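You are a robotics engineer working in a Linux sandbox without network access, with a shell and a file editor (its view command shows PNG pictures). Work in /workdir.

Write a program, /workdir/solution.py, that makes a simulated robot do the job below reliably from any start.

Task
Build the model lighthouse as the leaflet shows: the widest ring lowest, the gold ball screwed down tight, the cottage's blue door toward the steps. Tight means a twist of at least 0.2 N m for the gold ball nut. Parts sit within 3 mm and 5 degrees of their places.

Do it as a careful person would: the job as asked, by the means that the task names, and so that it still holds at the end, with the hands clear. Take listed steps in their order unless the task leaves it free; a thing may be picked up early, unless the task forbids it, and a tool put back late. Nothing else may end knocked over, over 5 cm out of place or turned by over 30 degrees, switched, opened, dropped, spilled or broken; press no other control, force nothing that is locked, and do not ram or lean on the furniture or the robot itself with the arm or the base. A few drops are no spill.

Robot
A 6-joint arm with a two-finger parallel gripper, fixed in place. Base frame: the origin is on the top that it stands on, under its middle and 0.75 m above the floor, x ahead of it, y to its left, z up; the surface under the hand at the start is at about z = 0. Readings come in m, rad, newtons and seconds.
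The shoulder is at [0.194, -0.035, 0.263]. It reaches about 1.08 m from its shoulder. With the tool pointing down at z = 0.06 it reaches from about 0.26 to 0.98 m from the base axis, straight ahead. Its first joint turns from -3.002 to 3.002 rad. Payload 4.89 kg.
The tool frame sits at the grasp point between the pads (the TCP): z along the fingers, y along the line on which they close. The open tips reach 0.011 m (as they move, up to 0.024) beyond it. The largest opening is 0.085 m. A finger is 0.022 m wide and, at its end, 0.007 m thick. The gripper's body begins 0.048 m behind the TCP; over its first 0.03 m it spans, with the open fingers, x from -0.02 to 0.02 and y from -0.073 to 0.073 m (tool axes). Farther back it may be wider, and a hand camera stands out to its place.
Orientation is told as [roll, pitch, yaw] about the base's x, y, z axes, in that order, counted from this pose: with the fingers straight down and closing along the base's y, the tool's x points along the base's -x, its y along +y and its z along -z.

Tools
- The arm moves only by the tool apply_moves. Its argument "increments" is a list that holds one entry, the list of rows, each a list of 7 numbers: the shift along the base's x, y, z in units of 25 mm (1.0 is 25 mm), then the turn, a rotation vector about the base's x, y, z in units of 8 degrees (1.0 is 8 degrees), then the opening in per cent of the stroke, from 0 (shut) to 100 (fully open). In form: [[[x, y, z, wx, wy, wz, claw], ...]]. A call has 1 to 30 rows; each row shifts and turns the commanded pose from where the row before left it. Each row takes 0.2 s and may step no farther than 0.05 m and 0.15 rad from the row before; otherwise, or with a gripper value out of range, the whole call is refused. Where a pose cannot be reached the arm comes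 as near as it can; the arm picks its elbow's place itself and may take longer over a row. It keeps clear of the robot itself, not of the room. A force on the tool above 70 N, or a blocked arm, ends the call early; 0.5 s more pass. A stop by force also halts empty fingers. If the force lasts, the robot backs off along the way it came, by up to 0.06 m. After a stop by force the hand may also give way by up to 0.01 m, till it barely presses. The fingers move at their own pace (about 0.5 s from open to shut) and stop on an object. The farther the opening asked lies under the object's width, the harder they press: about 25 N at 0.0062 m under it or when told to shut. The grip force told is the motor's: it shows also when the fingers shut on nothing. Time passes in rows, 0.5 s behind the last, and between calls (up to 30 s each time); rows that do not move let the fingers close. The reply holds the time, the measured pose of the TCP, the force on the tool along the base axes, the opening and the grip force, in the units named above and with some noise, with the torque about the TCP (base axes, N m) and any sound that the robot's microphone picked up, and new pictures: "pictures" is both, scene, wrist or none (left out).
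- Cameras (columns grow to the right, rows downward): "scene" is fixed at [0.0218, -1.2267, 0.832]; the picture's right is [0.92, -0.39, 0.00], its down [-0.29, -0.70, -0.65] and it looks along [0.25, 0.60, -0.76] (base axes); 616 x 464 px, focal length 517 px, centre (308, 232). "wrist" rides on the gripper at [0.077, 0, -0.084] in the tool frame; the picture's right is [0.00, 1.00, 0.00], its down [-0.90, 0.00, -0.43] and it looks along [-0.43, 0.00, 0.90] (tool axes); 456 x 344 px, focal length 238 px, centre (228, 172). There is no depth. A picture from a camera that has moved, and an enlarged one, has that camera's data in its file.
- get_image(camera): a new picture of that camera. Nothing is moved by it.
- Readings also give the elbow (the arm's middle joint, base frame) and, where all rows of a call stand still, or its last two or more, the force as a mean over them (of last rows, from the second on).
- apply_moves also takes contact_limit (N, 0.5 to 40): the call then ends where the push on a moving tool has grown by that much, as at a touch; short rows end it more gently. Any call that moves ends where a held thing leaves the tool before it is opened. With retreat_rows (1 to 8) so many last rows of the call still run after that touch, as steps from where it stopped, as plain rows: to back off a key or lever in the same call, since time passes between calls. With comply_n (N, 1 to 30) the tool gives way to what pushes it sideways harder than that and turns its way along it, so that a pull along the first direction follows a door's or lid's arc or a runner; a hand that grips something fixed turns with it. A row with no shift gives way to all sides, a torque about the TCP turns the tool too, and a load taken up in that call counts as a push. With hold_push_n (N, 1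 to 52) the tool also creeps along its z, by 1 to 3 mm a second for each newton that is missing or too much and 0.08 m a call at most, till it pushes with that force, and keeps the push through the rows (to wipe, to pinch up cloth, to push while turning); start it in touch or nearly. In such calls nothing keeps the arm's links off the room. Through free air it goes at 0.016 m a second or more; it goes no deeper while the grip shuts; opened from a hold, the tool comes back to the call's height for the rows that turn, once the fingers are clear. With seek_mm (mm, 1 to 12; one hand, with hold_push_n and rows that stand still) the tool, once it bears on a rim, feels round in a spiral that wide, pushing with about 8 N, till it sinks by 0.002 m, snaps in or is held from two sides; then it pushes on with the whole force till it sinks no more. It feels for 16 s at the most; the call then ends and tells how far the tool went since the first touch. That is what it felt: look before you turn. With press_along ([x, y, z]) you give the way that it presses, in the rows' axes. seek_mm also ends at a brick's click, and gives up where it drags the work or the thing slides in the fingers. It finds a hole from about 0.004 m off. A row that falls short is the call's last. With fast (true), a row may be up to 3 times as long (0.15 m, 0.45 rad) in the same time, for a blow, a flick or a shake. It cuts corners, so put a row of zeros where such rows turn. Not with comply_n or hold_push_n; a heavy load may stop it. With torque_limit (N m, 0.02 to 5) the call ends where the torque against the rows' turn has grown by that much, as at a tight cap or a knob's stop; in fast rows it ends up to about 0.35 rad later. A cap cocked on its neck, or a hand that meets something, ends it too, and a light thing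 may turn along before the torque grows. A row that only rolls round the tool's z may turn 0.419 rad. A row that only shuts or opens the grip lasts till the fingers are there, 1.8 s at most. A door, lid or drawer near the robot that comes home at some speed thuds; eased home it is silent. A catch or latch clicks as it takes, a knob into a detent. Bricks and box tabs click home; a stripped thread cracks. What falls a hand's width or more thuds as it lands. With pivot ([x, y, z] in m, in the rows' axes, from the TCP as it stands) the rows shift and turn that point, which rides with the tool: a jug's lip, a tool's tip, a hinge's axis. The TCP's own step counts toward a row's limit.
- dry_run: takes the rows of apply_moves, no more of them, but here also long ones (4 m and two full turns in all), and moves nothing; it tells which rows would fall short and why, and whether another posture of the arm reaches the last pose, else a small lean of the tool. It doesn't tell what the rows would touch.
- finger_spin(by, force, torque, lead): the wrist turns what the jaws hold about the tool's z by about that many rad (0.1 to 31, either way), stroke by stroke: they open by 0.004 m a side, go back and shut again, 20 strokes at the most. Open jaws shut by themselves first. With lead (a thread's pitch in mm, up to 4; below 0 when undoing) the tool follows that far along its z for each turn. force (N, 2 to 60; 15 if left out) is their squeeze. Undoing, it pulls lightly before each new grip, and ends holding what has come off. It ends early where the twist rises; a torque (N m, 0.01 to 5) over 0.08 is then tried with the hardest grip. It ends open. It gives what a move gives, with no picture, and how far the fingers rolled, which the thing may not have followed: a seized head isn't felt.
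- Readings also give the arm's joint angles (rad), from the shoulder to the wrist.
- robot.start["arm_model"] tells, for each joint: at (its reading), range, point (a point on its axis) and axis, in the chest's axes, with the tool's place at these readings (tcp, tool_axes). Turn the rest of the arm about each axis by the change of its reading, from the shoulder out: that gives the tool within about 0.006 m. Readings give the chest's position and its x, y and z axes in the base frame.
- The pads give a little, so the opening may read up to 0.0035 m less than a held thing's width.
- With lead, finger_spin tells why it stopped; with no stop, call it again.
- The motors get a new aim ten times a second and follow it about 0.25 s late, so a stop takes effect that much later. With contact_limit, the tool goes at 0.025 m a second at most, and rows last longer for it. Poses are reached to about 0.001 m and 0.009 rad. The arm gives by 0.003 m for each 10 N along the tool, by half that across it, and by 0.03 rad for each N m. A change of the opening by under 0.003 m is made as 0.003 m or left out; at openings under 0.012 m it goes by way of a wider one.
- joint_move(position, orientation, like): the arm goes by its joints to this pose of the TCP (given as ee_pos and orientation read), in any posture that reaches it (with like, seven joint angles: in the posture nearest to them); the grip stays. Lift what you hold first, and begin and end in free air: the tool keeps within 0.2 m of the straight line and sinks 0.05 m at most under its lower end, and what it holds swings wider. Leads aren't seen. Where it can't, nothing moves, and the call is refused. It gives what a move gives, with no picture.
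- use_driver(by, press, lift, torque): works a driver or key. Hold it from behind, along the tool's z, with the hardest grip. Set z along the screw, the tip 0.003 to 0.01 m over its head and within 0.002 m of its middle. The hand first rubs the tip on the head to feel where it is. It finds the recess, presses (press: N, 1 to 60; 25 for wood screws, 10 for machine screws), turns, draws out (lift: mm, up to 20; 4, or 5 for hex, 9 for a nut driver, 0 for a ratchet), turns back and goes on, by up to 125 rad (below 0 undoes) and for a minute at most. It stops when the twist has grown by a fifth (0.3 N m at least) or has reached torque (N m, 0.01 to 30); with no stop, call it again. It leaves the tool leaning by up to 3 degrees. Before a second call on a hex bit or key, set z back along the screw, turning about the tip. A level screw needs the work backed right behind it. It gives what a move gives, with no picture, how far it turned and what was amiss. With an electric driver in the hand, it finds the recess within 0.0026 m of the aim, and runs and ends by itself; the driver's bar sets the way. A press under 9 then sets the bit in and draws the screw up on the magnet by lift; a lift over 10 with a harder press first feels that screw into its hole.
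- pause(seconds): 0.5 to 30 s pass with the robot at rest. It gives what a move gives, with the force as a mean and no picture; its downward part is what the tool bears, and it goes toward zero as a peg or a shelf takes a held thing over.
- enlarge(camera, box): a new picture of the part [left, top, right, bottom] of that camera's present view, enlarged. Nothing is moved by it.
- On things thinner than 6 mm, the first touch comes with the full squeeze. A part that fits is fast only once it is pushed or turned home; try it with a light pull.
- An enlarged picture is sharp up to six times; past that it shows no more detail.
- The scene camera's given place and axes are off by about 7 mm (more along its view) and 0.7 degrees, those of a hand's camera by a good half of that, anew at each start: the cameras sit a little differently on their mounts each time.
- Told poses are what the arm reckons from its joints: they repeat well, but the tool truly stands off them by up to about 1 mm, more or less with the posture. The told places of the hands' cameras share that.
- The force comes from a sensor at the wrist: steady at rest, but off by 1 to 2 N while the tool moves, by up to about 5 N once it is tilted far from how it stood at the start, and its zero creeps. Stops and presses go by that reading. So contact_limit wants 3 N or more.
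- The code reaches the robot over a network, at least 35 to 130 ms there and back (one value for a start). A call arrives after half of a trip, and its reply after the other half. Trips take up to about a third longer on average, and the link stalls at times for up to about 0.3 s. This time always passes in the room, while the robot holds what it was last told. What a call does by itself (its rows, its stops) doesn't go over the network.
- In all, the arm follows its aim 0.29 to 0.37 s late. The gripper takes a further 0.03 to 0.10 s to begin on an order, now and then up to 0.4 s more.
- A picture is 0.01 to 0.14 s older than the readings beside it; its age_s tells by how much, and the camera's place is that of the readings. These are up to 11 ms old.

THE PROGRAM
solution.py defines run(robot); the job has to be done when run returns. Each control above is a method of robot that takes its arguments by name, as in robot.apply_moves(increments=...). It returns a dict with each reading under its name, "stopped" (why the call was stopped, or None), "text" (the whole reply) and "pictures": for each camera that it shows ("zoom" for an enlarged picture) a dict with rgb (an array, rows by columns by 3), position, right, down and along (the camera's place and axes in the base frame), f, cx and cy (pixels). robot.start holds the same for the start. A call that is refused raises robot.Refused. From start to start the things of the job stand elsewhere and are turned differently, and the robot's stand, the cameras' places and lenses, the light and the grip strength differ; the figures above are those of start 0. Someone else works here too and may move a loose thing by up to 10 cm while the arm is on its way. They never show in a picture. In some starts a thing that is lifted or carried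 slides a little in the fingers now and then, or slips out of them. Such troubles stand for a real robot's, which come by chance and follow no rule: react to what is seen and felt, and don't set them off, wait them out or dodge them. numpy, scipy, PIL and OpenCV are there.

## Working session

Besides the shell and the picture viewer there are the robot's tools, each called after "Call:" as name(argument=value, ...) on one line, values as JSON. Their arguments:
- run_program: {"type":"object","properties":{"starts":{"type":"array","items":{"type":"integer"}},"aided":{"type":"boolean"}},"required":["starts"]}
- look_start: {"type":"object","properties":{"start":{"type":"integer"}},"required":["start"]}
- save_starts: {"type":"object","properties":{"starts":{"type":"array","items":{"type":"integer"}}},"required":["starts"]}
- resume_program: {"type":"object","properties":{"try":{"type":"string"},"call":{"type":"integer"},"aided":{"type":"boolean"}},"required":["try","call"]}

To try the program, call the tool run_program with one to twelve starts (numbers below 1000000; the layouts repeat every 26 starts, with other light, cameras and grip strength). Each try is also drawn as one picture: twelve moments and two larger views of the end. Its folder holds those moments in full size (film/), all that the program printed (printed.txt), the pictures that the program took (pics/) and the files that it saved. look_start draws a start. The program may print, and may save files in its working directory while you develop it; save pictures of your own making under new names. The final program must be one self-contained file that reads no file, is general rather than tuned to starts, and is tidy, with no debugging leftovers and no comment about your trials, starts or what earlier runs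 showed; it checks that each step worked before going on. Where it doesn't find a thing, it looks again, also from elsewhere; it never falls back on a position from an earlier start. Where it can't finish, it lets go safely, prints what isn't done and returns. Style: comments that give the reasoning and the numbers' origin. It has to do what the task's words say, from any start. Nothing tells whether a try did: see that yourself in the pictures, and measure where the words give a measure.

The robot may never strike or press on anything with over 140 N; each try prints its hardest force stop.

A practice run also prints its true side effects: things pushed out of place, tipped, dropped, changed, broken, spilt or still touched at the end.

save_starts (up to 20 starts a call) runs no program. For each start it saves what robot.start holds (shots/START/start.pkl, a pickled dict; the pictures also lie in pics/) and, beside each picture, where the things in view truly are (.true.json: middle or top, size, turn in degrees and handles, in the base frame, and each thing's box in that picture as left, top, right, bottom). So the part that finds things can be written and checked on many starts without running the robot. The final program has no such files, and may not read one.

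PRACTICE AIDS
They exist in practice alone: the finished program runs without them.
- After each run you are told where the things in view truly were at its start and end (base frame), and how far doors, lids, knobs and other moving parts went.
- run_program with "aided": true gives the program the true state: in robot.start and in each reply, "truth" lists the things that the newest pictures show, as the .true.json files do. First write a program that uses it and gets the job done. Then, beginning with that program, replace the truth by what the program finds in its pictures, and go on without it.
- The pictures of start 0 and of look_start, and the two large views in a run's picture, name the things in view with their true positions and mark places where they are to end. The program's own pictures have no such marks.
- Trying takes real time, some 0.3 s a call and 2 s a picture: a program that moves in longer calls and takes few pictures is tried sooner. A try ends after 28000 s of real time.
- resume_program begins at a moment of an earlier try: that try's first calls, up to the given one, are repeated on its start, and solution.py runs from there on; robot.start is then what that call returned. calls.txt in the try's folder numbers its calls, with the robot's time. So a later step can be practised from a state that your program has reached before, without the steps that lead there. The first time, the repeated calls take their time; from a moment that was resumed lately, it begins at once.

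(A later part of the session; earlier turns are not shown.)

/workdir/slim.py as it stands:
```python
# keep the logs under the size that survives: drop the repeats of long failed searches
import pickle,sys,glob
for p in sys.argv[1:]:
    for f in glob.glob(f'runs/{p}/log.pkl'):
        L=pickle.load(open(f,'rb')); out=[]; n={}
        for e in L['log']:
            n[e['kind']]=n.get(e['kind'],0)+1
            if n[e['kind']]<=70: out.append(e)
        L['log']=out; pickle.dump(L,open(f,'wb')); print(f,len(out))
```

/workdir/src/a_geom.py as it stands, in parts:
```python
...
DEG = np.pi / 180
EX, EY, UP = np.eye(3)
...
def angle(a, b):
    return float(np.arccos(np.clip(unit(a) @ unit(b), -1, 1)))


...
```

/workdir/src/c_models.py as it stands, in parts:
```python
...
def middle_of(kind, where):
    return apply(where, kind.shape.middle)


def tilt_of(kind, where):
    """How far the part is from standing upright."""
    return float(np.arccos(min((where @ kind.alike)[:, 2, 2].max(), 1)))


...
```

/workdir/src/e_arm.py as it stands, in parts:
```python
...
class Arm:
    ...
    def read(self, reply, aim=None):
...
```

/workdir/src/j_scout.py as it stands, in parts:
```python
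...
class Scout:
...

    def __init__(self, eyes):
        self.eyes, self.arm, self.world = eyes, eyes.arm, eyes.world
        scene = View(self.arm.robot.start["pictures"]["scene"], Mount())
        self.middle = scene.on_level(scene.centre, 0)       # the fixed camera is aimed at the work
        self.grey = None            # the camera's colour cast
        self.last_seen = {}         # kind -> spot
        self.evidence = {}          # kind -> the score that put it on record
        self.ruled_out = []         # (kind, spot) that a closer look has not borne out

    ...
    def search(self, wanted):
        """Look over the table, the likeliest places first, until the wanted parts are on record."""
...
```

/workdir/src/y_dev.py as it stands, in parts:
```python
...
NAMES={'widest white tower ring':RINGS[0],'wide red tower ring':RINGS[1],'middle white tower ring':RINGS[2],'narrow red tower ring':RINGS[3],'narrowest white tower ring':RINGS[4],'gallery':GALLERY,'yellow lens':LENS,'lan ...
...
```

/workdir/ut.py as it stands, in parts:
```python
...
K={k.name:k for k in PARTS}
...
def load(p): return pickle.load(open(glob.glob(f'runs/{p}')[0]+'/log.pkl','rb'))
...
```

```bash
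cd /workdir; python3 slim.py '021_*' >/dev/null; sed -n '/== round roof/,$p' runs/021_start155/notes.txt | cut -c1-150 | grep -v "^  spot .*\[\]$" | head -120
```

```text
== round roof call 377 t 717.1
inspect round roof 0.84 [301.4, -791.5, 18.9] tilt 0.0 [0.1, -0.3, -0.3]
   vs truth [0.4, 0.5, -0.1] tilt 0
plan round roof 0.9 0.0 lean 0 tip [0.0, 0.0, 2.0] flaw 0.30 cost 0.34 open 12
  before 0.87 1.0 [-0.2, -0.0, 0.4] 0.08
  shut 48.0 48.0 23.7 [0.0, -0.7, 1.2] [0.7, -0.5, 0.2]
  first 0.78 [0.4, -0.1, -0.6] depth -0.7 [-0.1 -0.3  0. ]
  hold 0.8 0.8 [-0.0, 0.1, -0.0] across 0.2 turned 0.04 opening 48.0
  sight 0.83 1.0 [-0.6, 0.5, -1.2] 0.0 [1.6, 0.0, -0.5]
  hold 0.8 0.8 [-0.0, 0.1, 0.0] across 0.1 turned 0.03 opening 48.0
  hold 0.75 0.75 [-0.1, 0.2, -0.0] across 0.2 turned 0.04 opening 48.0
  down True left 0.8 [-0.1, -0.5] [-0.2, -0.4, 2.0] 48.0
  seated 0.72 0.96 [-0.2, 0.2, 0.4] 0.59 0.59
== gold ball nut call 408 t 763.3
  spot [287.7, -864.5] [('gold ball nut', 0.97, True)]
inspect gold ball nut 0.81 [272.1, -852.7, 19.4] tilt 0.0 [-0.1, 0.5, -0.4]
   vs truth [1.1, 0.3, -0.6] tilt 0
plan gold ball nut 0.9 0.0 lean 0 tip [0.0, 0.0, 5.0] flaw 0.00 cost 0.02 open 12
  before 0.91 0.91 [-0.3, 0.2, 0.5] 0.0
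  shut 25.2 26.0 24.6 [0.1, -0.6, 1.0] [0.6, 0.2, -0.3]
  first 0.88 [1.6, 0.1, -2.1] depth -2.6 [0.5 2.4 0. ]
  hold 0.74 0.95 [-1.2, 0.1, 0.9] across 0.4 turned 9.48 opening 25.2
  sight 0.85 0.75 [-0.0, 0.4, 2.2] 0.0 [-0.6, 0.1, 0.9]
  hold 0.88 0.88 [0.0, -0.0, 0.0] across 0.0 turned 0.0 opening 25.2
  hold 0.8 0.8 [0.0, -0.0, 0.0] across 0.1 turned 0.0 opening 25.2
  down True left 2.0 [-0.4, -0.3] [-0.2, -1.1, 1.5] 25.2
   #438 the grip shut on nothing
   #438 ['heard: thud']
  spin [-0.9, 2.9, 7.1] ['strokes: 2', 'stopped: the grip shut on nothing'] 831.5
  seated 0.2 0.92 [1.0, 0.6, -0.2] 17.56 17.56
  scan [149.0, -599.7] 739 0
  scan [141.8, -544.3] 660 0
  scan [124.5, -670.6] 612 0
  scan [171.8, -686.9] 589 0
  scan [158.1, -497.0] 563 0
  scan [188.1, -639.7] 551 0
  scan [170.0, -845.0] 464 0
  scan [72.7, -361.7] 394 0
  scan [-23.6, -487.1] 380 0
  scan [488.9, -611.4] 352 0
  scan [194.5, -774.2] 342 0
  scan [419.8, -428.8] 310 0
  scan [263.5, -268.9] 234 0
  scan [208.2, -964.1] 169 0
  scan [470.7, -816.8] 153 0
  scan [497.9, -508.8] 139 0
  spot [168.2, -176.6] [('gold ball nut', 0.48, True)]
  scan [82.6, -179.9] 115 1
inspect gold ball nut 0.18 [175.9, -175.5, 17.6] tilt 82.56 [-0.5, -0.1, 0.1]
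  scan [149.0, -599.7] 618 0
  scan [54.5, -567.0] 561 0
  scan [251.7, -608.8] 491 0
  scan [132.7, -647.0] 475 0
  scan [269.0, -482.5] 409 0
  scan [173.6, -528.8] 400 0
  scan [217.2, -861.4] 317 0
  scan [442.5, -516.1] 265 0
  scan [336.3, -823.2] 219 0
  scan [-40.0, -534.3] 213 0
  scan [137.3, -939.5] 187 0
  scan [335.2, -214.4] 107 0
  scan [331.7, -530.6] 100 0
  scan [114.6, -852.3] 98 0
  scan [478.0, -872.2] 87 0
  scan [423.5, -800.5] 83 0
  scan [232.5, -205.3] 69 0
  scan [-5.5, -281.7] 64 0
  scan [430.6, -168.0] 34 0
  scan [545.2, -525.1] 29 0
  scan [477.0, -263.4] 24 0
  scan [507.1, -1093.9] 18 0
  scan [459.9, -1077.6] 14 0
  scan [499.9, -1038.5] 9 0
  scan [554.4, -1110.3] 7 0
  scan [570.7, -1063.0] 4 0
  scan [380.8, -1076.7] 3 0
  scan [384.3, -72.6] 1 0
  scan [563.5, -1007.6] 0 0
  scan [149.0, -599.7] 779 0
  scan [101.8, -583.4] 742 0
  scan [156.3, -655.1] 701 0
  scan [174.4, -449.8] 645 0
  scan [189.0, -560.6] 634 0
  scan [60.9, -701.5] 615 0
  scan [353.5, -696.9] 568 0
  scan [285.3, -435.2] 532 0
  scan [31.8, -479.8] 521 0
  scan [-25.4, -645.2] 515 0
  scan [199.0, -378.9] 493 0
  scan [161.8, -868.7] 445 0
  scan [418.9, -507.9] 406 0
  scan [250.8, -687.8] 404 0
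  scan [89.0, -314.4] 372 0
  scan [239.8, -260.8] 321 0
  scan [181.7, -505.2] 320 0
  scan [75.5, -812.3] 314 0
  scan [399.0, -871.3] 275 0
  scan [423.5, -800.5] 259 0
  scan [-9.1, -597.9] 258 0
  scan [437.0, -302.5] 224 0
  scan [-37.3, -297.2] 218 0
  scan [488.9, -611.4] 209 0
  scan [1.8, -337.1] 204 0
  scan [223.6, -995.9] 170 0
  scan [319.8, -182.6] 114 0
  scan [168.1, -315.3] 112 0
  scan [120.9, -986.8] 106 0
  scan [475.2, -421.5] 98 0
  scan [459.9, -1077.6] 71 0
  scan [279.8, -221.7] 67 0
  scan [471.6, -737.8] 65 0
  scan [423.3, -112.6] 44 0
  scan [469.0, -974.9] 39 0
  scan [258.0, -55.4] 25 0
  scan [-36.4, -218.1] 22 0
  scan [545.2, -525.1] 21 0
  scan [202.5, -62.7] 14 0
  scan [193.5, -165.4] 13 0
  scan [349.9, -1013.1] 12 0
  scan [554.4, -1110.3] 8 0
```

```bash
cd /workdir && for s in 138 63; do echo ---- $s; sed -n '/== round roof/,/== gold/p' runs/021_start$s/notes.txt | cut -c1-150; done; echo; echo --- 135; grep -A22 HOOK runs/021_start135/notes.txt | cut -c1-150; echo --- 136; grep -A12 HOOK runs/021_start136/notes.txt | cut -c1-150
```

```text
---- 138
== round roof call 368 t 672.6
inspect round roof 0.78 [170.2, -926.7, 18.2] tilt 0.0 [0.1, -0.3, -0.6]
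   vs truth [0.2, 0.3, -0.8] tilt 0
plan round roof 0.9 0.0 lean 50 tip [7.3, 0.0, 8.4] flaw 0.74 cost 1.15 open 12
  before 0.74 1.0 [0.2, 0.9, 0.4] 0.28
  shut 48.0 48.0 31.8 [0.6, -1.1, -0.8] [-0.3, 0.1, 0.4]
  first 0.63 [0.4, -0.1, -0.3] depth -0.5 [ 0.1  0.1 -0.1]
  hold 0.5 0.61 [0.1, -0.4, -1.1] across 0.7 turned 2.14 opening 48.0
  sight 0.64 1.0 [-3.1, -1.1, -1.3] 0.0 [0.6, -1.0, -1.0]
  hold 0.75 0.75 [-0.0, -0.1, -0.0] across 0.1 turned 0.02 opening 48.0
  hold 0.73 0.73 [-0.0, -0.0, -0.0] across 0.1 turned 0.02 opening 48.0
  down True left 28.6 [-0.1, -0.4] [0.6, -1.7, -2.5] 48.0
  hold 0.21 0.36 [-6.5, 0.1, 6.5] across 1.4 turned 7.96 opening 48.0
   #394 TRUTH moved grey model rock [0.096, -0.641, 0.112] -> [0.094, -0.637, 0.112] yaw -30.0 -27.0 tilt 0
  seek it sank and bears again, or is held from two sides; the commanded pose i left 27.0 [-1.7, 3.5] [-1.1, 1.9, -1.9] 48.0
  down True left 27.0 [-1.7, 3.4] [0.5, -2.0, -1.3] 48.0
  hold 0.34 0.37 [0.3, 0.4, -0.5] across 0.4 turned 0.44 opening 48.0
   #399 TRUTH moved grey model rock [0.094, -0.637, 0.112] -> [0.091, -0.631, 0.112] yaw -27.0 -33.0 tilt 0
  seek it sank and bears again, or is held from two sides; the commanded pose i left 24.1 [-2.2, 9.0] [2.9, 0.8, 0.5] 46.4
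  down True left 24.1 [-2.1, 9.0] [0.9, -3.0, -1.4] 46.4
  hold 0.01 0.35 [-0.6, -0.0, -2.7] across 2.1 turned 0.85 opening 46.4
  seek it sank and bears again, or is held from two sides; the commanded pose i left 26.4 [-2.2, 9.4] [2.7, -6.3, -3.5] 46.4
  down True left 26.2 [-2.1, 9.4] [1.3, -2.4, -1.0] 46.4
  hold 0.34 0.38 [1.0, 0.2, -1.8] across 0.4 turned 1.05 opening 46.4
MISHAP call 412 it did not go down onto its seat
  hold 0.34 0.41 [1.1, -0.2, -1.9] across 0.4 turned 0.7 opening 46.4
  set down [-0.8, -0.1, 32.8] [0.9, -1.9, -3.0]
MISHAP call 418 something is in the way of setting it down
  hold 0.35 0.41 [0.7, 0.0, -1.5] across 0.3 turned 0.97 opening 46.4
  set down [0.0, -0.0, 30.1] [0.8, -1.9, -2.8]
MISHAP call 424 something is in the way of setting it down
  hold 0.34 0.4 [0.9, 0.2, -2.1] across 0.6 turned 1.16 opening 46.4
  set down [-0.1, 0.3, 27.4] [0.9, -1.4, -2.3]
MISHAP call 430 something is in the way of setting it down
  hold 0.34 0.4 [0.8, 0.1, -1.9] across 0.5 turned 1.16 opening 46.4
  set down [0.4, -0.5, 19.8] [0.7, -2.0, -3.2]
MISHAP call 436 something is in the way of setting it down
  hold 0.37 0.44 [0.8, 0.1, -1.8] across 0.5 turned 0.99 opening 46.4
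  set down [0.4, 0.0, 8.1] [0.8, -1.2, -1.5]
   #441 TRUTH moved round red roof [0.21, -0.45, 0.021] -> [0.21, -0.45, 0.011] yaw -71.0 -75.0 tilt 0
inspect round roof 0.79 [210.1, -450.0, 10.3] tilt 0.0 [-0.2, -0.3, -0.1]
   vs truth [0.1, -0.0, -0.7] tilt 0
plan round roof 0.9 0.0 lean 0 tip [0.0, 0.0, 2.0] flaw 0.30 cost 0.59 open 12
  before 0.79 1.0 [-0.2, 0.3, 1.0] 0.08
  shut 46.4 48.0 34.9 [0.1, -0.3, 0.6] [0.0, -0.1, 0.6]
  first 0.78 [0.4, -0.1, -0.4] depth -0.6 [-0.7 -0.8 -0. ]
  hold 0.77 0.77 [-0.1, -0.0, -0.0] across 0.1 turned 0.04 opening 46.4
  sight 0.16 1.0 [1.4, 1.5, -1.5] 0.0 [-0.3, 0.7, -0.3]
  sight 0.35 1.0 [2.7, 4.2, -2.6] 0.0 [0.9, -0.6, 0.1]
rock again [63.3, -592.4, 0.0] -33.03
MISHAP call 475 the rock was not where it had been
  hold 0.79 0.79 [-0.0, -0.1, 0.0] across 0.1 turned 0.02 opening 46.4
  set down [-0.1, -0.3, 0.2] [0.6, -0.3, 1.0]
inspect round roof 0.81 [223.6, -451.9, 10.3] tilt 0.0 [0.4, 0.3, -0.1]
   vs truth [-0.4, 0.1, -0.7] tilt 0
plan round roof 0.9 0.0 lean 0 tip [0.0, 0.0, 2.0] flaw 0.30 cost 0.58 open 12
  before 0.83 1.0 [0.5, 0.4, 0.9] 0.0
  shut 46.4 48.0 24.8 [0.5, -0.3, 0.8] [0.4, -0.1, 0.7]
  first 0.79 [0.4, -0.0, -0.6] depth -0.7 [-0.3 -0.8 -0. ]
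  hold 0.68 0.68 [-0.1, -0.1, -0.1] across 0.2 turned 0.05 opening 46.4
  sight 0.69 1.0 [-0.1, 0.2, 1.5] 0.0 [-0.2, 0.2, 0.9]
  hold 0.73 0.73 [-0.0, -0.0, 0.0] across 0.0 turned 0.02 opening 46.4
  hold 0.71 0.71 [0.1, -0.0, 0.1] across 0.1 turned 0.01 opening 46.4
  down True left 0.9 [-0.2, -0.7] [0.4, 0.3, 1.2] 46.4
  seated 0.65 0.96 [-0.3, -0.2, 0.3] 1.71 1.71
== gold ball nut call 513 t 918.3
---- 63
== round roof call 388 t 711.9
inspect round roof 0.85 [304.2, -888.1, 19.2] tilt 0.0 [-0.1, -0.8, 0.2]
   vs truth [1.2, 0.9, 0.2] tilt 0
plan round roof 0.9 0.0 lean 50 tip [7.3, 0.0, 8.4] flaw 0.74 cost 0.62 open 12
  before 0.76 1.0 [-1.6, 0.4, -0.4] 0.1
  shut 47.1 48.0 24.1 [0.7, -1.0, 3.4] [-0.3, -0.1, 0.0]
  first 0.77 [-1.3, -0.1, 1.0] depth 1.6 [-0.4 -1.2  0.4]
  hold 0.58 0.74 [1.1, -0.1, -0.6] across 0.5 turned 0.49 opening 47.1
  sight 0.69 1.0 [0.1, -3.3, -1.2] 0.0 [2.3, -0.2, -0.3]
  hold 0.53 0.74 [0.9, -0.6, -0.6] across 0.7 turned 0.33 opening 47.1
  hold 0.56 0.76 [1.1, -0.2, -0.6] across 0.5 turned 0.4 opening 47.1
  down True left 29.6 [0.0, 0.1] [0.2, -0.8, 1.6] 46.8
  hold 0.04 0.39 [3.3, -0.3, 3.1] across 4.5 turned 2.32 opening 46.8
  seek it sank and bears again, or is held from two sides; the commanded pose i left 20.1 [-0.8, 3.6] [0.4, -1.3, 2.0] 46.8
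  rubs left 12.0 [0.6, -0.9, 0.9]
  down False left -4.3 [-1.2, 4.6] [0.8, -1.6, 0.9] 46.5
MISHAP call 421 it did not go down onto its seat
  hold 0.03 0.39 [5.1, 0.8, 1.3] across 5.0 turned 5.6 opening 46.5
  set down [-0.0, 0.2, 39.3] [0.4, -0.5, 1.1]
MISHAP call 427 something is in the way of setting it down
  hold 0.33 0.33 [-0.1, -0.0, -0.0] across 0.1 turned 0.01 opening 46.5
  set down [0.1, -0.7, -5.4] [0.9, -0.5, 0.2]
   #430 TRUTH moved round red roof [0.277, -0.362, 0.027] -> [0.276, -0.362, 0.019] yaw -46.0 -45.0 tilt 0
inspect round roof 0.82 [276.4, -361.7, 19.0] tilt 0.0 [0.5, -0.1, -0.1]
   vs truth [0.4, 0.3, 0.0] tilt 0
plan round roof 0.9 0.0 lean 0 tip [0.0, 0.0, 2.0] flaw 0.30 cost 0.28 open 12
  before 0.84 1.0 [0.0, 0.3, 0.6] 0.04
  shut 48.0 48.0 23.4 [0.2, -0.3, 1.0] [-0.1, 0.2, -0.2]
  first 0.82 [-0.1, 0.1, -0.8] depth -0.6 [ 0.2 -0.1 -0. ]
  hold 0.78 0.78 [0.1, 0.1, 0.1] across 0.2 turned 0.03 opening 48.0
  sight 0.85 1.0 [0.0, 2.1, -0.8] 0.0 [1.3, 0.0, -0.6]
  hold 0.68 0.83 [-0.0, 0.2, 0.8] across 0.5 turned 0.2 opening 48.0
  hold 0.62 0.8 [0.2, -0.0, 0.6] across 0.6 turned 0.23 opening 48.0
  down True left 1.0 [0.2, -0.5] [0.3, -0.3, 1.7] 48.0
  seated 0.71 0.96 [0.5, 1.2, 0.7] 0.8 0.8
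== gold ball nut call 463 t 826.1

--- 135
HOOK rock lost
rock again [615.9, -311.6, 0.0] 98.24
MISHAP call 227 the rock was not where it had been
  hold 0.71 0.71 [0.2, -0.1, 0.1] across 0.2 turned 0.02 opening 47.6
  set down [0.0, -0.3, 10.9] [-1.3, -1.0, 0.3]
MISHAP call 231 something is in the way of setting it down
  hold 0.74 0.74 [0.0, -0.1, 0.0] across 0.1 turned 0.03 opening 47.6
  set down [0.4, -0.0, 1.0] [-1.2, -1.1, 0.5]
inspect middle white ring 0.83 [420.4, -217.4, 14.0] tilt 0.72 [-0.5, 0.2, 0.3]
   vs truth [0.4, 0.6, 1.0] tilt 0
plan middle white ring 0.9 0.0 lean 35 tip [1.7, 0.0, 9.6] flaw 0.31 cost 0.09 open 12
  before 0.89 1.0 [-0.6, 0.8, -0.4] 0.12
  shut 47.3 49.9 27.1 [-1.1, -1.7, 3.0] [-0.4, 0.5, 0.3]
  first 0.87 [-0.0, 0.3, -0.1] depth -0.1 [ 0.6  0.  -0.4]
  hold 0.83 0.83 [-0.0, 0.1, -0.0] across 0.1 turned 0.02 opening 47.3
  sight 0.74 1.0 [-0.5, 1.5, 0.1] 0.0 [-0.1, 0.9, -0.0]
  hold 0.61 0.79 [0.4, 0.6, -0.3] across 0.6 turned 0.12 opening 47.3
  hold 0.79 0.79 [0.0, -0.0, -0.0] across 0.0 turned 0.03 opening 47.3
  down True left 0.9 [0.4, 0.8] [-1.2, -0.4, 1.2] 47.3
  seated 0.79 0.95 [0.4, 0.2, 0.9] 0.83 0.83
== narrow red ring call 269 t 549.2
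  spot [354.0, -85.0] []
inspect narrow red ring 0.83 [405.0, -10.0, 21.4] tilt 0.93 [-0.4, 0.0, -0.1]
--- 136
HOOK short screwing
  seated 0.76 1.0 [2.6, -0.8, 6.6] 0.05 0.11
   #458 TRUTH moved gold ball nut [0.214, -0.556, 0.228] -> [0.214, -0.556, 0.225] yaw -153.0 -124.0 tilt 0
  spin [0.5, -0.3, -3.6] ['fingers rolled: 18.326', 'strokes: 7'] 948.5
  spin [0.2, -0.1, -4.5] ['strokes: 5', 'stopped: the twist at the wrist rose to the torque asked for'] 994.0
  seated 0.71 1.0 [0.8, 2.4, 1.3] 1.71 1.7
  seated 0.83 1.0 [0.8, 0.9, 0.8] 0.38 0.62
```

```bash
cd /workdir && cat > w8.py <<'E'
exec(open('bl.py').read())
RN={k.name:n for n,k in NAMES.items()}
import collections
for want in ('gold ball nut','round roof'):
  print('=====',want)
  for p in sorted(glob.glob('runs/02[01]_start*')):
    L=load(p[5:]); out=[]
    for e in L['log']:
        if e['held'] and e['held'][0]==want and e['truth']:
            t=[t for t in e['truth'] if t['name']==RN[want]]
            if not t: continue
            k=K[want]; w=e['tool']@e['held'][1]
            d=(middle_of(k,w)-t[0]['centre'])*1e3
            if e['stack'][2]=='__init__': out.append('| lean%d'%round(angle(e['tool'][:3,2],-UP)/DEG))
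            if e['stack'][2]=='slid': out.append('%d/%d'%(round(tilt_of(k,w)/DEG),t[0]['tilt'])+('' if np.linalg.norm(d)<2.5 else '(%.0f)'%np.linalg.norm(d)))
    print(p[5:].replace('_start',' '),' '.join(out))
E
OMP_NUM_THREADS=1 timeout 560 python3 w8.py
```

```text
===== gold ball nut
020 107 | lean15 0/0 0/0 | lean0 0/0(3) 0/2 0/2
020 125 | lean0 0/0(3) 0/9 0/21 0/28 0/28
020 56 | lean32 82/85(3) 0/14
020 59 | lean15 | lean15 0/0 | lean15 0/0 0/0 | lean0 0/0 0/0 0/0
020 62 | lean15 0/0 | lean1 | lean26 116/116 87/87(3) | lean22 87/90 0/3 | lean0 0/1 0/1 0/1
020 63 | lean22 87/85 0/2 | lean0 0/0 0/0 0/0
020 64 | lean0 0/0 0/9 0/9 0/9
020 69 | lean15 0/0 0/0 | lean0 0/0 0/0 0/10 0/10
020 70 | lean15 0/0 | lean0 0/0 0/0 0/0
020 71 | lean0 0/0 0/0 0/0
020 74 | lean15 0/0 0/0 | lean0 0/0 0/0 0/0
020 76 | lean14 116/116(3) 87/87(3) | lean0 0/91 0/91 0/91 0/91 0/90 0/90 1/90 0/90 | lean58 84/85 0/2 | lean0 0/0 0/9 0/9 0/8
021 132 | lean0 0/0 0/0 0/0
021 135 | lean0 0/0 0/2 0/12 0/4
021 136 | lean0 0/0 0/0 0/0
021 138 | lean0 0/0 0/0 0/11 0/22 0/15
021 139 | lean0 0/0 0/0 0/0 0/0
021 144 | lean0 0/0 0/0 0/0 0/0
021 145 | lean0 0/0 0/10 0/10 0/10
021 146 | lean0 0/0 0/0 0/0 0/12 0/12
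021 153 | lean0 0/0 0/0 0/8 0/19 0/9
021 155 | lean0 0/0 0/9 0/9
021 56 | lean33 | lean3 87/86(4) 87/86(4) | lean24 84/85(3) 0/1(3) | lean0 0/0 0/0 0/0
021 63 | lean22 87/85 0/2 | lean0 0/0 0/0 0/0
===== round roof
020 107 | lean0 0/0 0/0 0/0
020 125 | lean0 0/0 | lean0 0/0 0/0 0/0
020 56 | lean0 0/0 0/0 0/0
020 59 | lean0 0/0 0/0 0/0
020 62 | lean0 0/0 0/0 0/0
020 63 | lean50 0/0 0/0 0/0 0/8(3)
020 64 | lean25 0/0 0/0 0/0 0/8
020 69 | lean0 0/0 0/0 0/0
020 70 | lean0 0/0 0/0 0/0
020 71 | lean0 0/0 0/0 0/0
020 74 | lean0 0/0 0/0 0/0
020 76 | lean0 0/0 0/0 0/0
021 132 | lean0 0/0 0/0 0/0
021 135 | lean0 0/0 0/0 0/0
021 136 | lean0 0/0 0/0 0/0
021 138 | lean50 0/0 0/1 0/1 0/32(5) 8/32(5) 9/30(9) 10/30(7) 0/40(7) 0/39(8) 0/39(8) 0/39(8) 0/39(7) | lean0 0/0 0/1 | lean0 0/0 0/0 0/0
021 139 | lean0 0/0 0/0 0/0
021 144 | lean0 0/0 0/0 0/0
021 145 | lean0 0/0 0/0 0/0
021 146 | lean0 0/0 0/0 0/0
021 153 | lean0 0/0 0/0 0/0
021 155 | lean0 0/0 0/0 0/0
021 56 | lean0 0/0 0/0 0/0
021 63 | lean50 0/0 0/0(3) 0/0 0/17(5) 0/3(8) 0/4(14) | lean0 0/0 0/0 0/0
```

```bash
cd /workdir && cat > w9.py <<'E'
import glob,re,collections
D=collections.defaultdict(list)
for f in sorted(glob.glob('runs/0[12]*_start*/notes.txt')):
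    cur=None; plan=None
    for l in open(f):
        if l.startswith('=='): cur=l[3:].split(' call')[0]
        if l.startswith('plan'): plan=int(re.search(r'lean (\S+)',l)[1]); first=True
        m=re.match(r'  (down|rubs) .*left (\S+)',l)
        if m and first: D[(cur,plan)].append(float(m[2])); first=False
for k in sorted(D): print(k,[round(x) for x in D[k]])
E
python3 w9.py; grep -h "rubs" -A1 runs/021_*/notes.txt | cut -c1-80 | head -60; grep -c thud runs/021_*/notes.txt
```

```text
('cottage', -15) [2, 2, 1]
('cottage', 0) [6, 0, -1, 0, 0, 0, 0, 1, 1, 1, 1, 2, 1, 1, 1, 2, 2, 0, 0, 1, 1, 1, 1, 1, 0, 0, 1, 1, 1, 1]
('cottage', 15) [1, 1, 1, 1]
('cottage roof', 0) [1, 1]
('cottage roof', 15) [0, 3, 0, 0, 1, 2, 1, 1, 1, 2, 0, 1, 1, 1, 1, 1, 0, 1, 0, 1, 1]
('cottage roof', 20) [0, 1]
('cottage roof', 25) [0, 1, 1, 1, 1, 1, 2, 1, 1]
('gallery', -65) [70]
('gallery', -50) [70, 68, 61, 55, 56, 45]
('gallery', -42) [23, 2, 70, 55, 70, 53, 50, 1, 56, 1, 70]
('gallery', -25) [-1, 56]
('gallery', 0) [2]
('gallery', 15) [1, 1, 0, 1, 0, 0, 1, 1, 2, 0]
('gallery', 42) [1, 69]
('gold ball nut', 0) [6, 1, 1, 0, 2, 1, 2, 1, 5, 1, 0, 0, 3, 5, 0, -1, 0, 5, 3, -1, 2, 1, 5, -2, 2, 5, 6, 4, 2, 1, 0]
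('lantern glass', -15) [1]
('lantern glass', 0) [3, 4, 3, 3, 3, 3, 3, 3, 3, 2, 2, 3, 2]
('lantern glass', 15) [10, 4, -2, 4, 3, 4, 3, 2, 4, 2, 2, 2, 2, 2, 2, 2, 3, 2]
('lens', 0) [50, 15, 49, 4, 3, 10, 39, 2, 2, 47, 2, 2, 0, 2, 1, 1, 2, 2, 1, 1, 47, 2, 1, 47, 2, 2]
('lens', 15) [1, 3, 9, 1]
('lens', 50) [60]
('lens', 65) [62]
('middle white ring', 35) [150, 134, 1, 149, 1, 148, 148, 1, 118, 149, 1, 147, 0, 148, 148, 100, 147, 134, 38, 138, 147, 131, 146, 1, 67, 147, 134, 126, 99, 40, 139, 0, 148, 95]
('narrow red ring', -25) [38, 0, 106, 85, 0, -1, 107, 0, 0, 0, 107, 107, 0, 2, 12, 119, 3, 105, 120, 106, 95, 106, 106, 0, 1, 0, -1, 106, 0, 0, 107, 0, 1, 0]
('narrowest white ring', -25) [89, 1, 81, 82, 1, 2, 1, 2, 2, 82, 2, 1, 2, 2, 2, 1, 1, 1, 2, 82, 82, 2, 1, 1, 1, 1, 1, 1, 2, 1, 2, 2]
('narrowest white ring', 35) [81, 96]
('round roof', 0) [1, 1, 2, 2, 2, 1, 2, 1, 1, 1, 0, 1, 1, 0, 0, 0, 0, 2, 1, 0, 0, 1, 2, 1, 1, 0, 1]
('round roof', 25) [30]
('round roof', 35) [33]
('round roof', 50) [31, 29, 30]
('wide red ring', -50) [0, 159, 0, 174, 0, 0, 171, 158, 159, 98, 159, -1, 173, 172, 0, 158]
('wide red ring', 35) [176, 124, 157, 1, 173, 160, 1, 163, 160, 0, 114, 2, 173, 126, 152, 175, 173, 160]
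('widest white ring', -50) [184, 188, 200, 1, 186, 200, 178, 109, 199, 0]
('widest white ring', 35) [201, 186, 1, 200, 186, 1, 200, 186, 1, 0, 182, 200, 186, 199, 1, 180, 199, 178, 0, 182, 200, 199, 1, 185]
  rubs left 180.5 [-1.9, -1.1, -0.2]
  down True left 0.7 [-0.2, 0.5] [-0.7, -1.1, -0.5] 56.8
--
  rubs left 49.9 [-1.4, 0.5, -2.4]
  down True left 1.3 [0.1, -0.6] [-1.2, 0.1, -0.8] 57.1
--
  rubs left 67.4 [0.7, 1.9, 0.3]
  down True left 1.0 [0.4, 0.5] [0.5, 1.5, 1.3] 48.5
--
  rubs left 178.1 [2.1, 1.5, -4.0]
  down True left 0.4 [0.1, 0.7] [0.9, -0.7, -1.4] 57.6
--
  rubs left 125.5 [0.7, 1.5, -1.3]
  down True left 0.2 [-0.4, 0.3] [0.7, 0.5, 0.5] 53.2
--
  rubs left 125.7 [-0.2, 0.1, 1.1]
  down True left 0.6 [0.0, 0.9] [0.0, 0.1, 3.0] 48.4
--
  rubs left 152.2 [-0.4, 1.9, -0.1]
  down True left 1.1 [-0.5, 0.3] [-0.3, 1.7, 1.2] 53.1
--
  rubs left 99.2 [-0.1, 2.0, 0.0]
  down True left 0.9 [-0.7, 0.6] [-0.5, 1.9, 1.6] 47.7
--
  rubs left 45.0 [0.7, -2.7, 1.3]
  down True left -0.5 [0.0, -1.1] [0.5, -2.9, 1.7] 56.0
--
  rubs left 40.5 [1.4, 1.8, -0.2]
  down True left 1.5 [0.2, 0.5] [1.8, 2.0, 0.3] 47.9
--
  rubs left 95.0 [-1.4, 3.4, -1.6]
  down True left 1.0 [-0.1, 0.7] [0.0, -1.1, 1.6] 48.3
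--
  rubs left 12.0 [0.6, -0.9, 0.9]
  down False left -4.3 [-1.2, 4.6] [0.8, -1.6, 0.9] 46.5
runs/021_start132/notes.txt:0
runs/021_start135/notes.txt:0
runs/021_start136/notes.txt:0
runs/021_start138/notes.txt:0
runs/021_start139/notes.txt:0
runs/021_start144/notes.txt:0
runs/021_start145/notes.txt:0
runs/021_start146/notes.txt:0
runs/021_start153/notes.txt:0
runs/021_start155/notes.txt:1
runs/021_start56/notes.txt:0
runs/021_start63/notes.txt:0
```

```bash
cd /workdir && wc -l src/*.py && cat mk.sh && cat src/k_job.py
```

```text
    99 src/a_geom.py
   211 src/b_shape.py
   246 src/c_models.py
   208 src/d_view.py
   173 src/e_arm.py
   159 src/f_world.py
   127 src/g_plan.py
   165 src/h_search.py
   101 src/h_sweep.py
   106 src/h_tell.py
   104 src/i_eyes.py
   245 src/j_scout.py
   353 src/k_job.py
    14 src/x_note.py
    50 src/y_dev.py
    24 src/y_hook.py
    36 src/z_aid.py
    25 src/z_exp.py
    41 src/z_t.py
  2487 total
#!/bin/bash
cd /workdir; cat src/[a-w]_*.py $(for f in "$@"; do echo src/$f.py; done) > solution.py; python3 -c "import solution" && wc -l solution.py


# ----------------------------------------------------------------------------
# The job
# ----------------------------------------------------------------------------

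class Hold:
    """Follows a gripped part by the hand's camera, as it may slide in the fingers.

    One picture tells depth only to a millimetre or two. So the first one is tied to the pose
    at which the part lay, and from then on only the change counts."""

    def __init__(self, eyes, kind, inside):
        self.eyes, self.world, self.kind = eyes, eyes.world, kind
        self.world.held, self.width = (kind, inside), eyes.arm.opening
        self.seen = inside      # its pose as the camera makes it out
        self.seen, self.score, _ = self.see([shifted(inside, far * EX) for far in (-2.5 * MM, 2.5 * MM)])
        change = middle_of(kind, self.seen) - middle_of(kind, inside)
        depth = unit(middle_of(kind, inside) - CAMERA_AT)
        note("  first", self.score, mm(change), "depth", mm(change @ depth), np.round(step_between(inside, self.seen)[3:] / DEG, 1))
        if self.score > kind.sure:
            turned = self.seen if gap(self.seen, inside)[1] > (12 if kind is NUT else 3) * DEG else inside
            middle = middle_of(kind, inside) + change - (change @ depth) * depth
            self.world.held = (kind, shifted(turned, middle - middle_of(kind, turned)))

    @property
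    def inside(self):
        """The part's pose in the tool's frame."""
        return self.world.held[1]

    def see(self, others, enough=1.0):
        """The pose (tool's frame) that best explains a new picture, its score, and that of no change.

        The `others` are poses to start from as well, unless no change scores `enough`."""
        kind, tool = self.kind, self.eyes.arm.tool
        view = self.eyes.zoom(middle_of(kind, tool @ self.seen), 2 * kind.shape.radius + 0.025, [kind])
        spread = np.array([3 * MM] * 3 + [(1 if kind is NUT else 3) * DEG] * 3)
        found = unchanged = fit(kind.shape, tool @ self.seen, [view], 0.4 * MM, spread / 100)
        for start in [self.seen] + others if unchanged.score < enough else []:
            other = fit(kind.shape, tool @ start, [view], 2 * MM, spread)
            if other.score > found.score + 0.02:
                found = other
        return inverse(tool) @ found.pose, found.score, unchanged.score

    def slid(self):
        """Whether the part has slid since the last look. If so, its new pose goes on record."""
        # A slide goes down or out along the fingers, and may turn the part about the grip.
        down = -self.eyes.arm.tool[2, :3]
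        starts = [shifted(self.seen, far * MM * way) for far in (3, 6, 10) for way in (down, UP)]
        starts += [turned_about(start, middle_of(self.kind, self.seen), a * DEG * EY)
                   for a in (-10, 10) for start in (self.seen, starts[0])]
        seen, score, unchanged = self.see(starts, 0.85 * self.score)
        now = seen @ inverse(self.seen) @ self.inside
        change = middle_of(self.kind, now) - middle_of(self.kind, self.inside)
        depth = unit(middle_of(self.kind, self.inside) - CAMERA_AT)
        across = np.linalg.norm(np.cross(change, depth))
        turned = angle(now[:3, 2], self.inside[:3, 2])
        note("  hold", unchanged, score, mm(change), "across", mm(across), "turned", turned / DEG, "opening", mm(self.eyes.arm.opening))
        # As the background changes a fit wanders a little, but only a true slide makes it far better.
        if score < unchanged + 0.15 or (across < 0.7 * MM and turned < 2 * DEG):
            return False
        self.seen, self.world.held = seen, (self.kind, now)
        return True


class Job:
    THREAD = 8.3 * MM   # the nut's thread takes this far above its seat
    PITCH = 1.25        # mm, that of M8
    TIGHT = 0.35        # N m: the 0.2 asked for, and room for the wrist's reading
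    # The wrist can only screw the nut if it is held straight from above.
    SCREWING_GRIPS = [grip for grip in NUT.grips if grip.tool[2, 2] < -0.999]

    def __init__(self, robot):
        self.robot = robot
        self.arm, self.world = Arm(robot), World()
        self.eyes = Eyes(self.arm, self.world)
        self.scout = Scout(self.eyes)
        self.hold = self.taken_at = None
        self.tight = False

    def unwind(self):
        """The arm may begin close to the post on its stand; turn it away from that, and rise."""
        joints = joints_for(self.arm.tool)
        joints[0] = max(joints[0], JOINT_LOW[0] + 0.02)
        self.arm.follow(joint_path(self.arm.aim, skeleton(joints)[0]))
        self.eyes.travel(self.world.raised(self.arm.aim, 0.42))

    def take(self, kind, grip, stance, skew, inspected, views):
        arm, world = self.arm, self.world
        planned = world.loose[kind]
        spot = middle_of(kind, planned)
        rise = LIFT + entry_of(kind) * world.over_seat(kind, spot)
        arm.open_to(stance.opening)
        self.eyes.travel(shifted(stance.tool, rise * UP))
        # A last look: it may have been moved meanwhile, and the arm errs a little differently here.
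        view = self.eyes.zoom(spot, 2 * kind.shape.radius + 0.03, [kind])
        alone = best_fit(fit(kind.shape, planned, [view], reach, np.array([MM] * 3 + [0.5 * DEG] * 3))
                         for reach in (1.5 * MM, 4 * MM))
        where = fit(kind.shape, planned, views + [view], MM, np.array([MM] * 3 + [0.1 * DEG] * 3)).latest
        note("  before", alone.score, alone.seen, mm(middle_of(kind, where) - spot), gap(where, planned)[1] / DEG)
        if alone.score < 0.45 * inspected.score and alone.seen > 0.3:
            del world.loose[kind]
            raise Mishap("it has been moved")
        tool = shifted(stance.tool, middle_of(kind, where) - spot)
        arm.line(shifted(tool, LIFT * UP), rest=0)
        met = arm.touch_down(tool, 6) and arm.tool[2, 3] > tool[2, 3] + 1.5 * MM
        if met or not arm.grip(grip.width, 1.5 * MM + 0.04 * abs(skew)):
            note("  failed", met, mm(arm.tool[:3, 3] - tool[:3, 3]), arm.opening)
            arm.open_to(stance.opening)
            arm.line(shifted(tool, rise * UP))
            world.failed.append(tool)
            raise Mishap("the fingers met something on their way down" if met else "the fingers missed it")
        note("  shut", mm(arm.opening), mm(grip.width), arm.reply["grip_force"], arm.reply["ft_force"], mm(arm.tool[:3, 3] - tool[:3, 3]))
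        if arm.opening < grip.width + 1.5 * MM:         # flat between the pads
            where = turned_about(where, middle_of(kind, where), skew * UP)
        inside = inverse(arm.tool) @ where
        inside[1, 3] -= middle_of(kind, inside)[1]      # the fingers centre it
        del world.loose[kind]
        self.hold, self.taken_at = Hold(self.eyes, kind, inside), stance
        arm.line(shifted(arm.aim, rise * UP))
        self.hold.slid()

    def stance_for(self, goals, rise):
        """The best stance that brings the part, as it is held, to one of these poses."""
        tools = goals @ inverse(self.hold.inside)
        return best_stance(self.world, tools, self.hold.width, rise, self.world.hulls(), GRAZING, leaving=True)

    def let_go(self, opening):
        if self.world.held:
            kind, inside = self.world.held
            self.scout.last_seen[kind], self.world.held = middle_of(kind, self.arm.tool @ inside), None
        self.arm.open_to(opening)
        self.arm.line(shifted(self.arm.aim, -BACK_OFF * self.arm.aim[:3, 2]))

    def lower(self, goal):
        """Lower the held part until it rests at that pose, feeling round wherever it catches."""
        arm, hold, leeway = self.arm, self.hold, leeway_of(self.hold.kind)

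        def left():
            return (arm.tool @ hold.inside)[2, 3] - goal[2, 3]

        # Feeling round draws the light rock along, so it is not done twice for a mere 2 mm.
        near = leeway
        for width in (3, 4, 6, None):
            touched = arm.touch_down(shifted(arm.aim, -(left() + 5 * MM) * UP), 5)
            if near < left() < sliding_from(hold.kind):
                # Only friction holds it up here, and feeling round would shake the rock by its rod.
                note("  rubs left", mm(left()), arm.reply["ft_force"])
                touched = arm.touch_down(shifted(arm.aim, -(left() + 5 * MM) * UP), 12)
            note("  down", touched, "left", mm(left()), mm(arm.tool[:2, 3] - self.where_to[:2, 3]), arm.reply["ft_force"], mm(arm.opening))
            if left() < near or (hold.slid() and left() < near):
                return touched
            if width:
                before, caught_at = left(), arm.aim
                stopped = arm.feel_down(width)
                note("  seek", (stopped or "")[18:90], "left", mm(left()), mm(arm.tool[:2, 3] - self.where_to[:2, 3]), arm.reply["ft_force"], mm(arm.opening))
                near = 1.4 * leeway
                if left() > max(before - 1.5 * MM, near):       # no hole there: back to the middle, or it strays
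                    arm.line(shifted(arm.aim, 2 * MM * UP), rest=0)
                    arm.line(shifted(caught_at, 2 * MM * UP))
        return False

    def fit_on(self, kind):
        """Put the held part on its seat, and let go."""
        arm, world, hold = self.arm, self.world, self.hold
        entry = entry_of(kind)
        by_its_ends = kind is NUT and hold.width < NUT.height + 0.7 * MM
        if hold.score < 0.8 * kind.sure or by_its_ends:
            raise Mishap("it does not lie in the fingers as expected")
        stance = self.stance_for(world.seat(kind) @ kind.alike, entry + OVERHEAD)
        if stance.tool is None:
            raise Mishap("it cannot be fitted as it is held")
        spin = inverse(world.seat(kind)) @ stance.tool @ hold.inside
        if not self.scout.sight(kind, stance.tool[:3, :3]):
            self.scout.find_rock_again()
            raise Mishap("the rock was not where it had been")
        seat = world.seat(kind) @ spin
        self.eyes.travel(shifted(seat @ inverse(hold.inside), (entry + OVERHEAD) * UP))
        hold.slid()
        for _ in range(3):
            self.where_to = seat @ inverse(hold.inside)
            arm.touch_down(shifted(seat @ inverse(hold.inside), (entry + 7 * MM) * UP), 5)
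            if not hold.slid():
                break
        if not self.lower(shifted(seat, self.THREAD * (kind is NUT) * UP)):
            arm.line(shifted(arm.aim, (seat[2, 3] + entry + OVERHEAD - (arm.tool @ hold.inside)[2, 3]) * UP), 0.04)
            raise Mishap("it did not go down onto its seat")
        drawn = middle_of(kind, arm.tool @ hold.inside) - middle_of(kind, seat)
        world.rock = shifted(world.rock, drawn * [1, 1, 0])
        if kind is NUT:
            # If the ball has rolled in the fingers the hand leans; the wrist must turn about the rod.
            lean = rotvec_of(swing(arm.aim[:3, 2], -UP))
            if np.linalg.norm(lean) > 3 * DEG:
                arm.line(turned_about(arm.aim, middle_of(kind, arm.aim @ hold.inside), lean))
            self.screw_down()
        self.let_go(stance.opening)

    def screw_down(self):
        """Turn the nut until it is tight. That takes seven turns, and a call gives about two and a half."""
        for _ in range(4):
            stopped = self.arm.spin(by=31, force=20, torque=self.TIGHT, lead=self.PITCH)
            note("  spin", mm(self.arm.tool[:3, 3] - self.where_to[:3, 3]), self.arm.reply["text"].split("\n")[-2:], self.arm.reply["time"])
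            if stopped:
                break
        self.tight = "torque asked" in str(stopped)

    def screw_on(self):
        """Go back to the nut that stands on the rod. It may be on its thread, so it must not be lifted."""
        world, grip = self.world, self.SCREWING_GRIPS[0]
        height = middle_of(NUT, world.loose[NUT])[2] - middle_of(NUT, world.seat(NUT))[2]
        tools = shifted(world.seat(NUT), height * UP) @ NUT.alike @ grip.tool
        stance = best_stance(world, tools, grip.width, LIFT, world.hulls(without=[NUT]), GRAZING, leaving=True)
        if stance.tool is None:
            raise Mishap("the hand cannot get over the rod")
        self.arm.open_to(stance.opening)
        self.eyes.travel(shifted(stance.tool, LIFT * UP))
        del world.loose[NUT]
        self.where_to = stance.tool
        if not self.arm.touch_down(stance.tool, 5):
            self.screw_down()
        self.let_go(stance.opening)

    def ways_to_lie(self, kind, where):
        """Yields sets of poses on bare spots: upright if it can be, else on its side, else as it is."""
        tilt = tilt_of(kind, where)
        rests = sorted(kind.rests[1:], key=lambda rest: abs(angle(rest, -UP) - min(tilt, 90 * DEG)))
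        spots = free_spots(self.world, kind, where[:3, 3])
        for rest in [kind.rests[0]] + rests[:2 * (tilt > 40 * DEG)]:
            for spot in spots:
                yield resting_poses(kind, rest, spot)

    def set_down(self, choices):
        """Put the held part down in the first of these ways that the grip allows, or else where it was."""
        stances = (self.stance_for(goals, LIFT) for goals in choices)
        stance = next((stance for stance in stances if stance.tool is not None), self.taken_at)
        goal = stance.tool @ self.hold.inside
        self.eyes.travel(shifted(stance.tool, LIFT * UP))
        self.hold.slid()
        tool = goal @ inverse(self.hold.inside)
        self.arm.touch_down(shifted(tool, -5 * MM * UP), 4)
        note("  set down", mm(self.arm.tool[:3, 3] - tool[:3, 3]), self.arm.reply["ft_force"])
        if self.arm.tool[2, 3] > tool[2, 3] + 10 * MM and stance is not self.taken_at:
            self.arm.line(shifted(tool, LIFT * UP))
            self.world.failed.append(tool)
            raise Mishap("something is in the way of setting it down")
        self.world.loose[self.hold.kind] = goal
        self.let_go(stance.opening)

    def choose_move(self, kind):
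        """Returns (grip, stance, skew, poses to set it down in). The last is None if it can go straight to its seat."""
        world, where = self.world, self.world.loose[kind]
        staged = list(self.ways_to_lie(kind, where))
        # Taken as it lies on its side, a part would face the camera with its flank, which tells its place poorly.
        upright = tilt_of(kind, where) < (20 if kind is NUT else 40) * DEG
        for skew, needed in itertools.product(np.array([0, 12, -12, 24, -24]) * DEG, (ROOMY, GRAZING)):
            for goals in [None] * (upright and not skew) + staged:
                if goals is None:
                    plan = plan_move(world, kind, world.seat(kind) @ kind.alike, entry_of(kind) + OVERHEAD,
                                     self.SCREWING_GRIPS if kind is NUT else kind.grips, needed, skew)
                else:
                    plan = plan_move(world, kind, goals, LIFT, kind.grips, needed, skew)
                if plan:
                    note("plan" if goals is None else "restage %s" % mm(goals[0][:3, 3]), kind, mm(needed), skew / DEG, describe(plan))
                    return *plan, skew, goals
        world.failed.clear()
        raise Mishap("no grip can reach it")

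    def fetch(self, kind):
        """Pick the part up. If no grip suits both ends of its way, it is first set down more handily."""
        for _ in range(4):
            inspected, views = self.scout.inspect(kind)
            grip, stance, skew, goals = self.choose_move(kind)
            self.take(kind, grip, stance, skew, inspected, views)
            if goals is None:
                return
            self.set_down([goals])
        raise Mishap("it could not be set down handily")

    def empty_hand(self):
        if self.arm.holding:
            self.set_down(self.ways_to_lie(self.hold.kind, self.arm.tool @ self.hold.inside))
        elif self.world.held:       # it has slipped out
            self.let_go(self.hold.width + 5 * MM)

    def is_home(self, kind):
        """Looks at its seat, if the part has left the fingers there: one that slips may well fall into place."""
        world, spot = self.world, self.scout.last_seen.get(kind)
        if kind in world.loose or spot is None or not world.over_seat(kind, spot) or not self.scout.sits(kind):
            return False
        if kind is NUT and not self.tight:
            world.loose[NUT] = world.seat(NUT)
        return kind not in world.loose

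    def add(self, kind):
        """Bring one part to its seat, beginning anew after each mishap."""
        world, searches = self.world, 0
        for _ in range(9):
            try:
                self.empty_hand()
                if self.is_home(kind):
                    return
                if kind is NUT and kind in world.loose and world.over_seat(kind, middle_of(kind, world.loose[kind])):
                    self.screw_on()
                else:
                    self.fetch(kind)
                    self.fit_on(kind)
            except (Mishap, self.robot.Refused) as mishap:
                note("MISHAP call", self.robot.n, mishap)
                print(f"Trouble with the {kind}: {mishap}.")
                searches += isinstance(mishap, Lost)
                if searches == 2:
                    break
        raise Mishap(f"the {kind} could not be fitted")

    def check_cottage(self):
        """The rod keeps the tower's parts, but a jolt can throw the cottage or its roof off the rock."""
        world, self.arm.heard_thud = self.world, False
        for kind in (COTTAGE_ROOF, COTTAGE):        # if the roof sits, so does the cottage under it
            if kind in world.built:
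                world.built.remove(kind)
                if self.scout.sits(kind):
                    world.built.append(kind)
                    return
                print(f"The {kind} has left its place.")

    def build(self):
        arm, world = self.arm, self.world
        self.unwind()
        self.scout.survey()
        self.scout.search(PARTS)
        for _ in range(len(PARTS) + 4):     # enough to put the cottage and its roof back twice
            kind = world.missing[0]
            self.add(kind)
            world.built.append(kind)
            world.failed.clear()
            if arm.heard_thud or not world.missing:
                self.check_cottage()
            if not world.missing:
                return
        raise Mishap("the cottage does not stay on its plinth")


def run(robot):
    job = Job(robot)
    try:
        job.build()
        print("The lighthouse is built.")
    except (Mishap, robot.Refused) as mishap:
        print(f"Stopped: {mishap}. Not fitted:", ", ".join(map(str, job.world.missing)) or "none")
        with contextlib.suppress(Mishap, robot.Refused):
            job.empty_hand()
    with contextlib.suppress(Mishap, robot.Refused):
        job.eyes.travel(job.world.raised(job.arm.aim, 0.33))
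```

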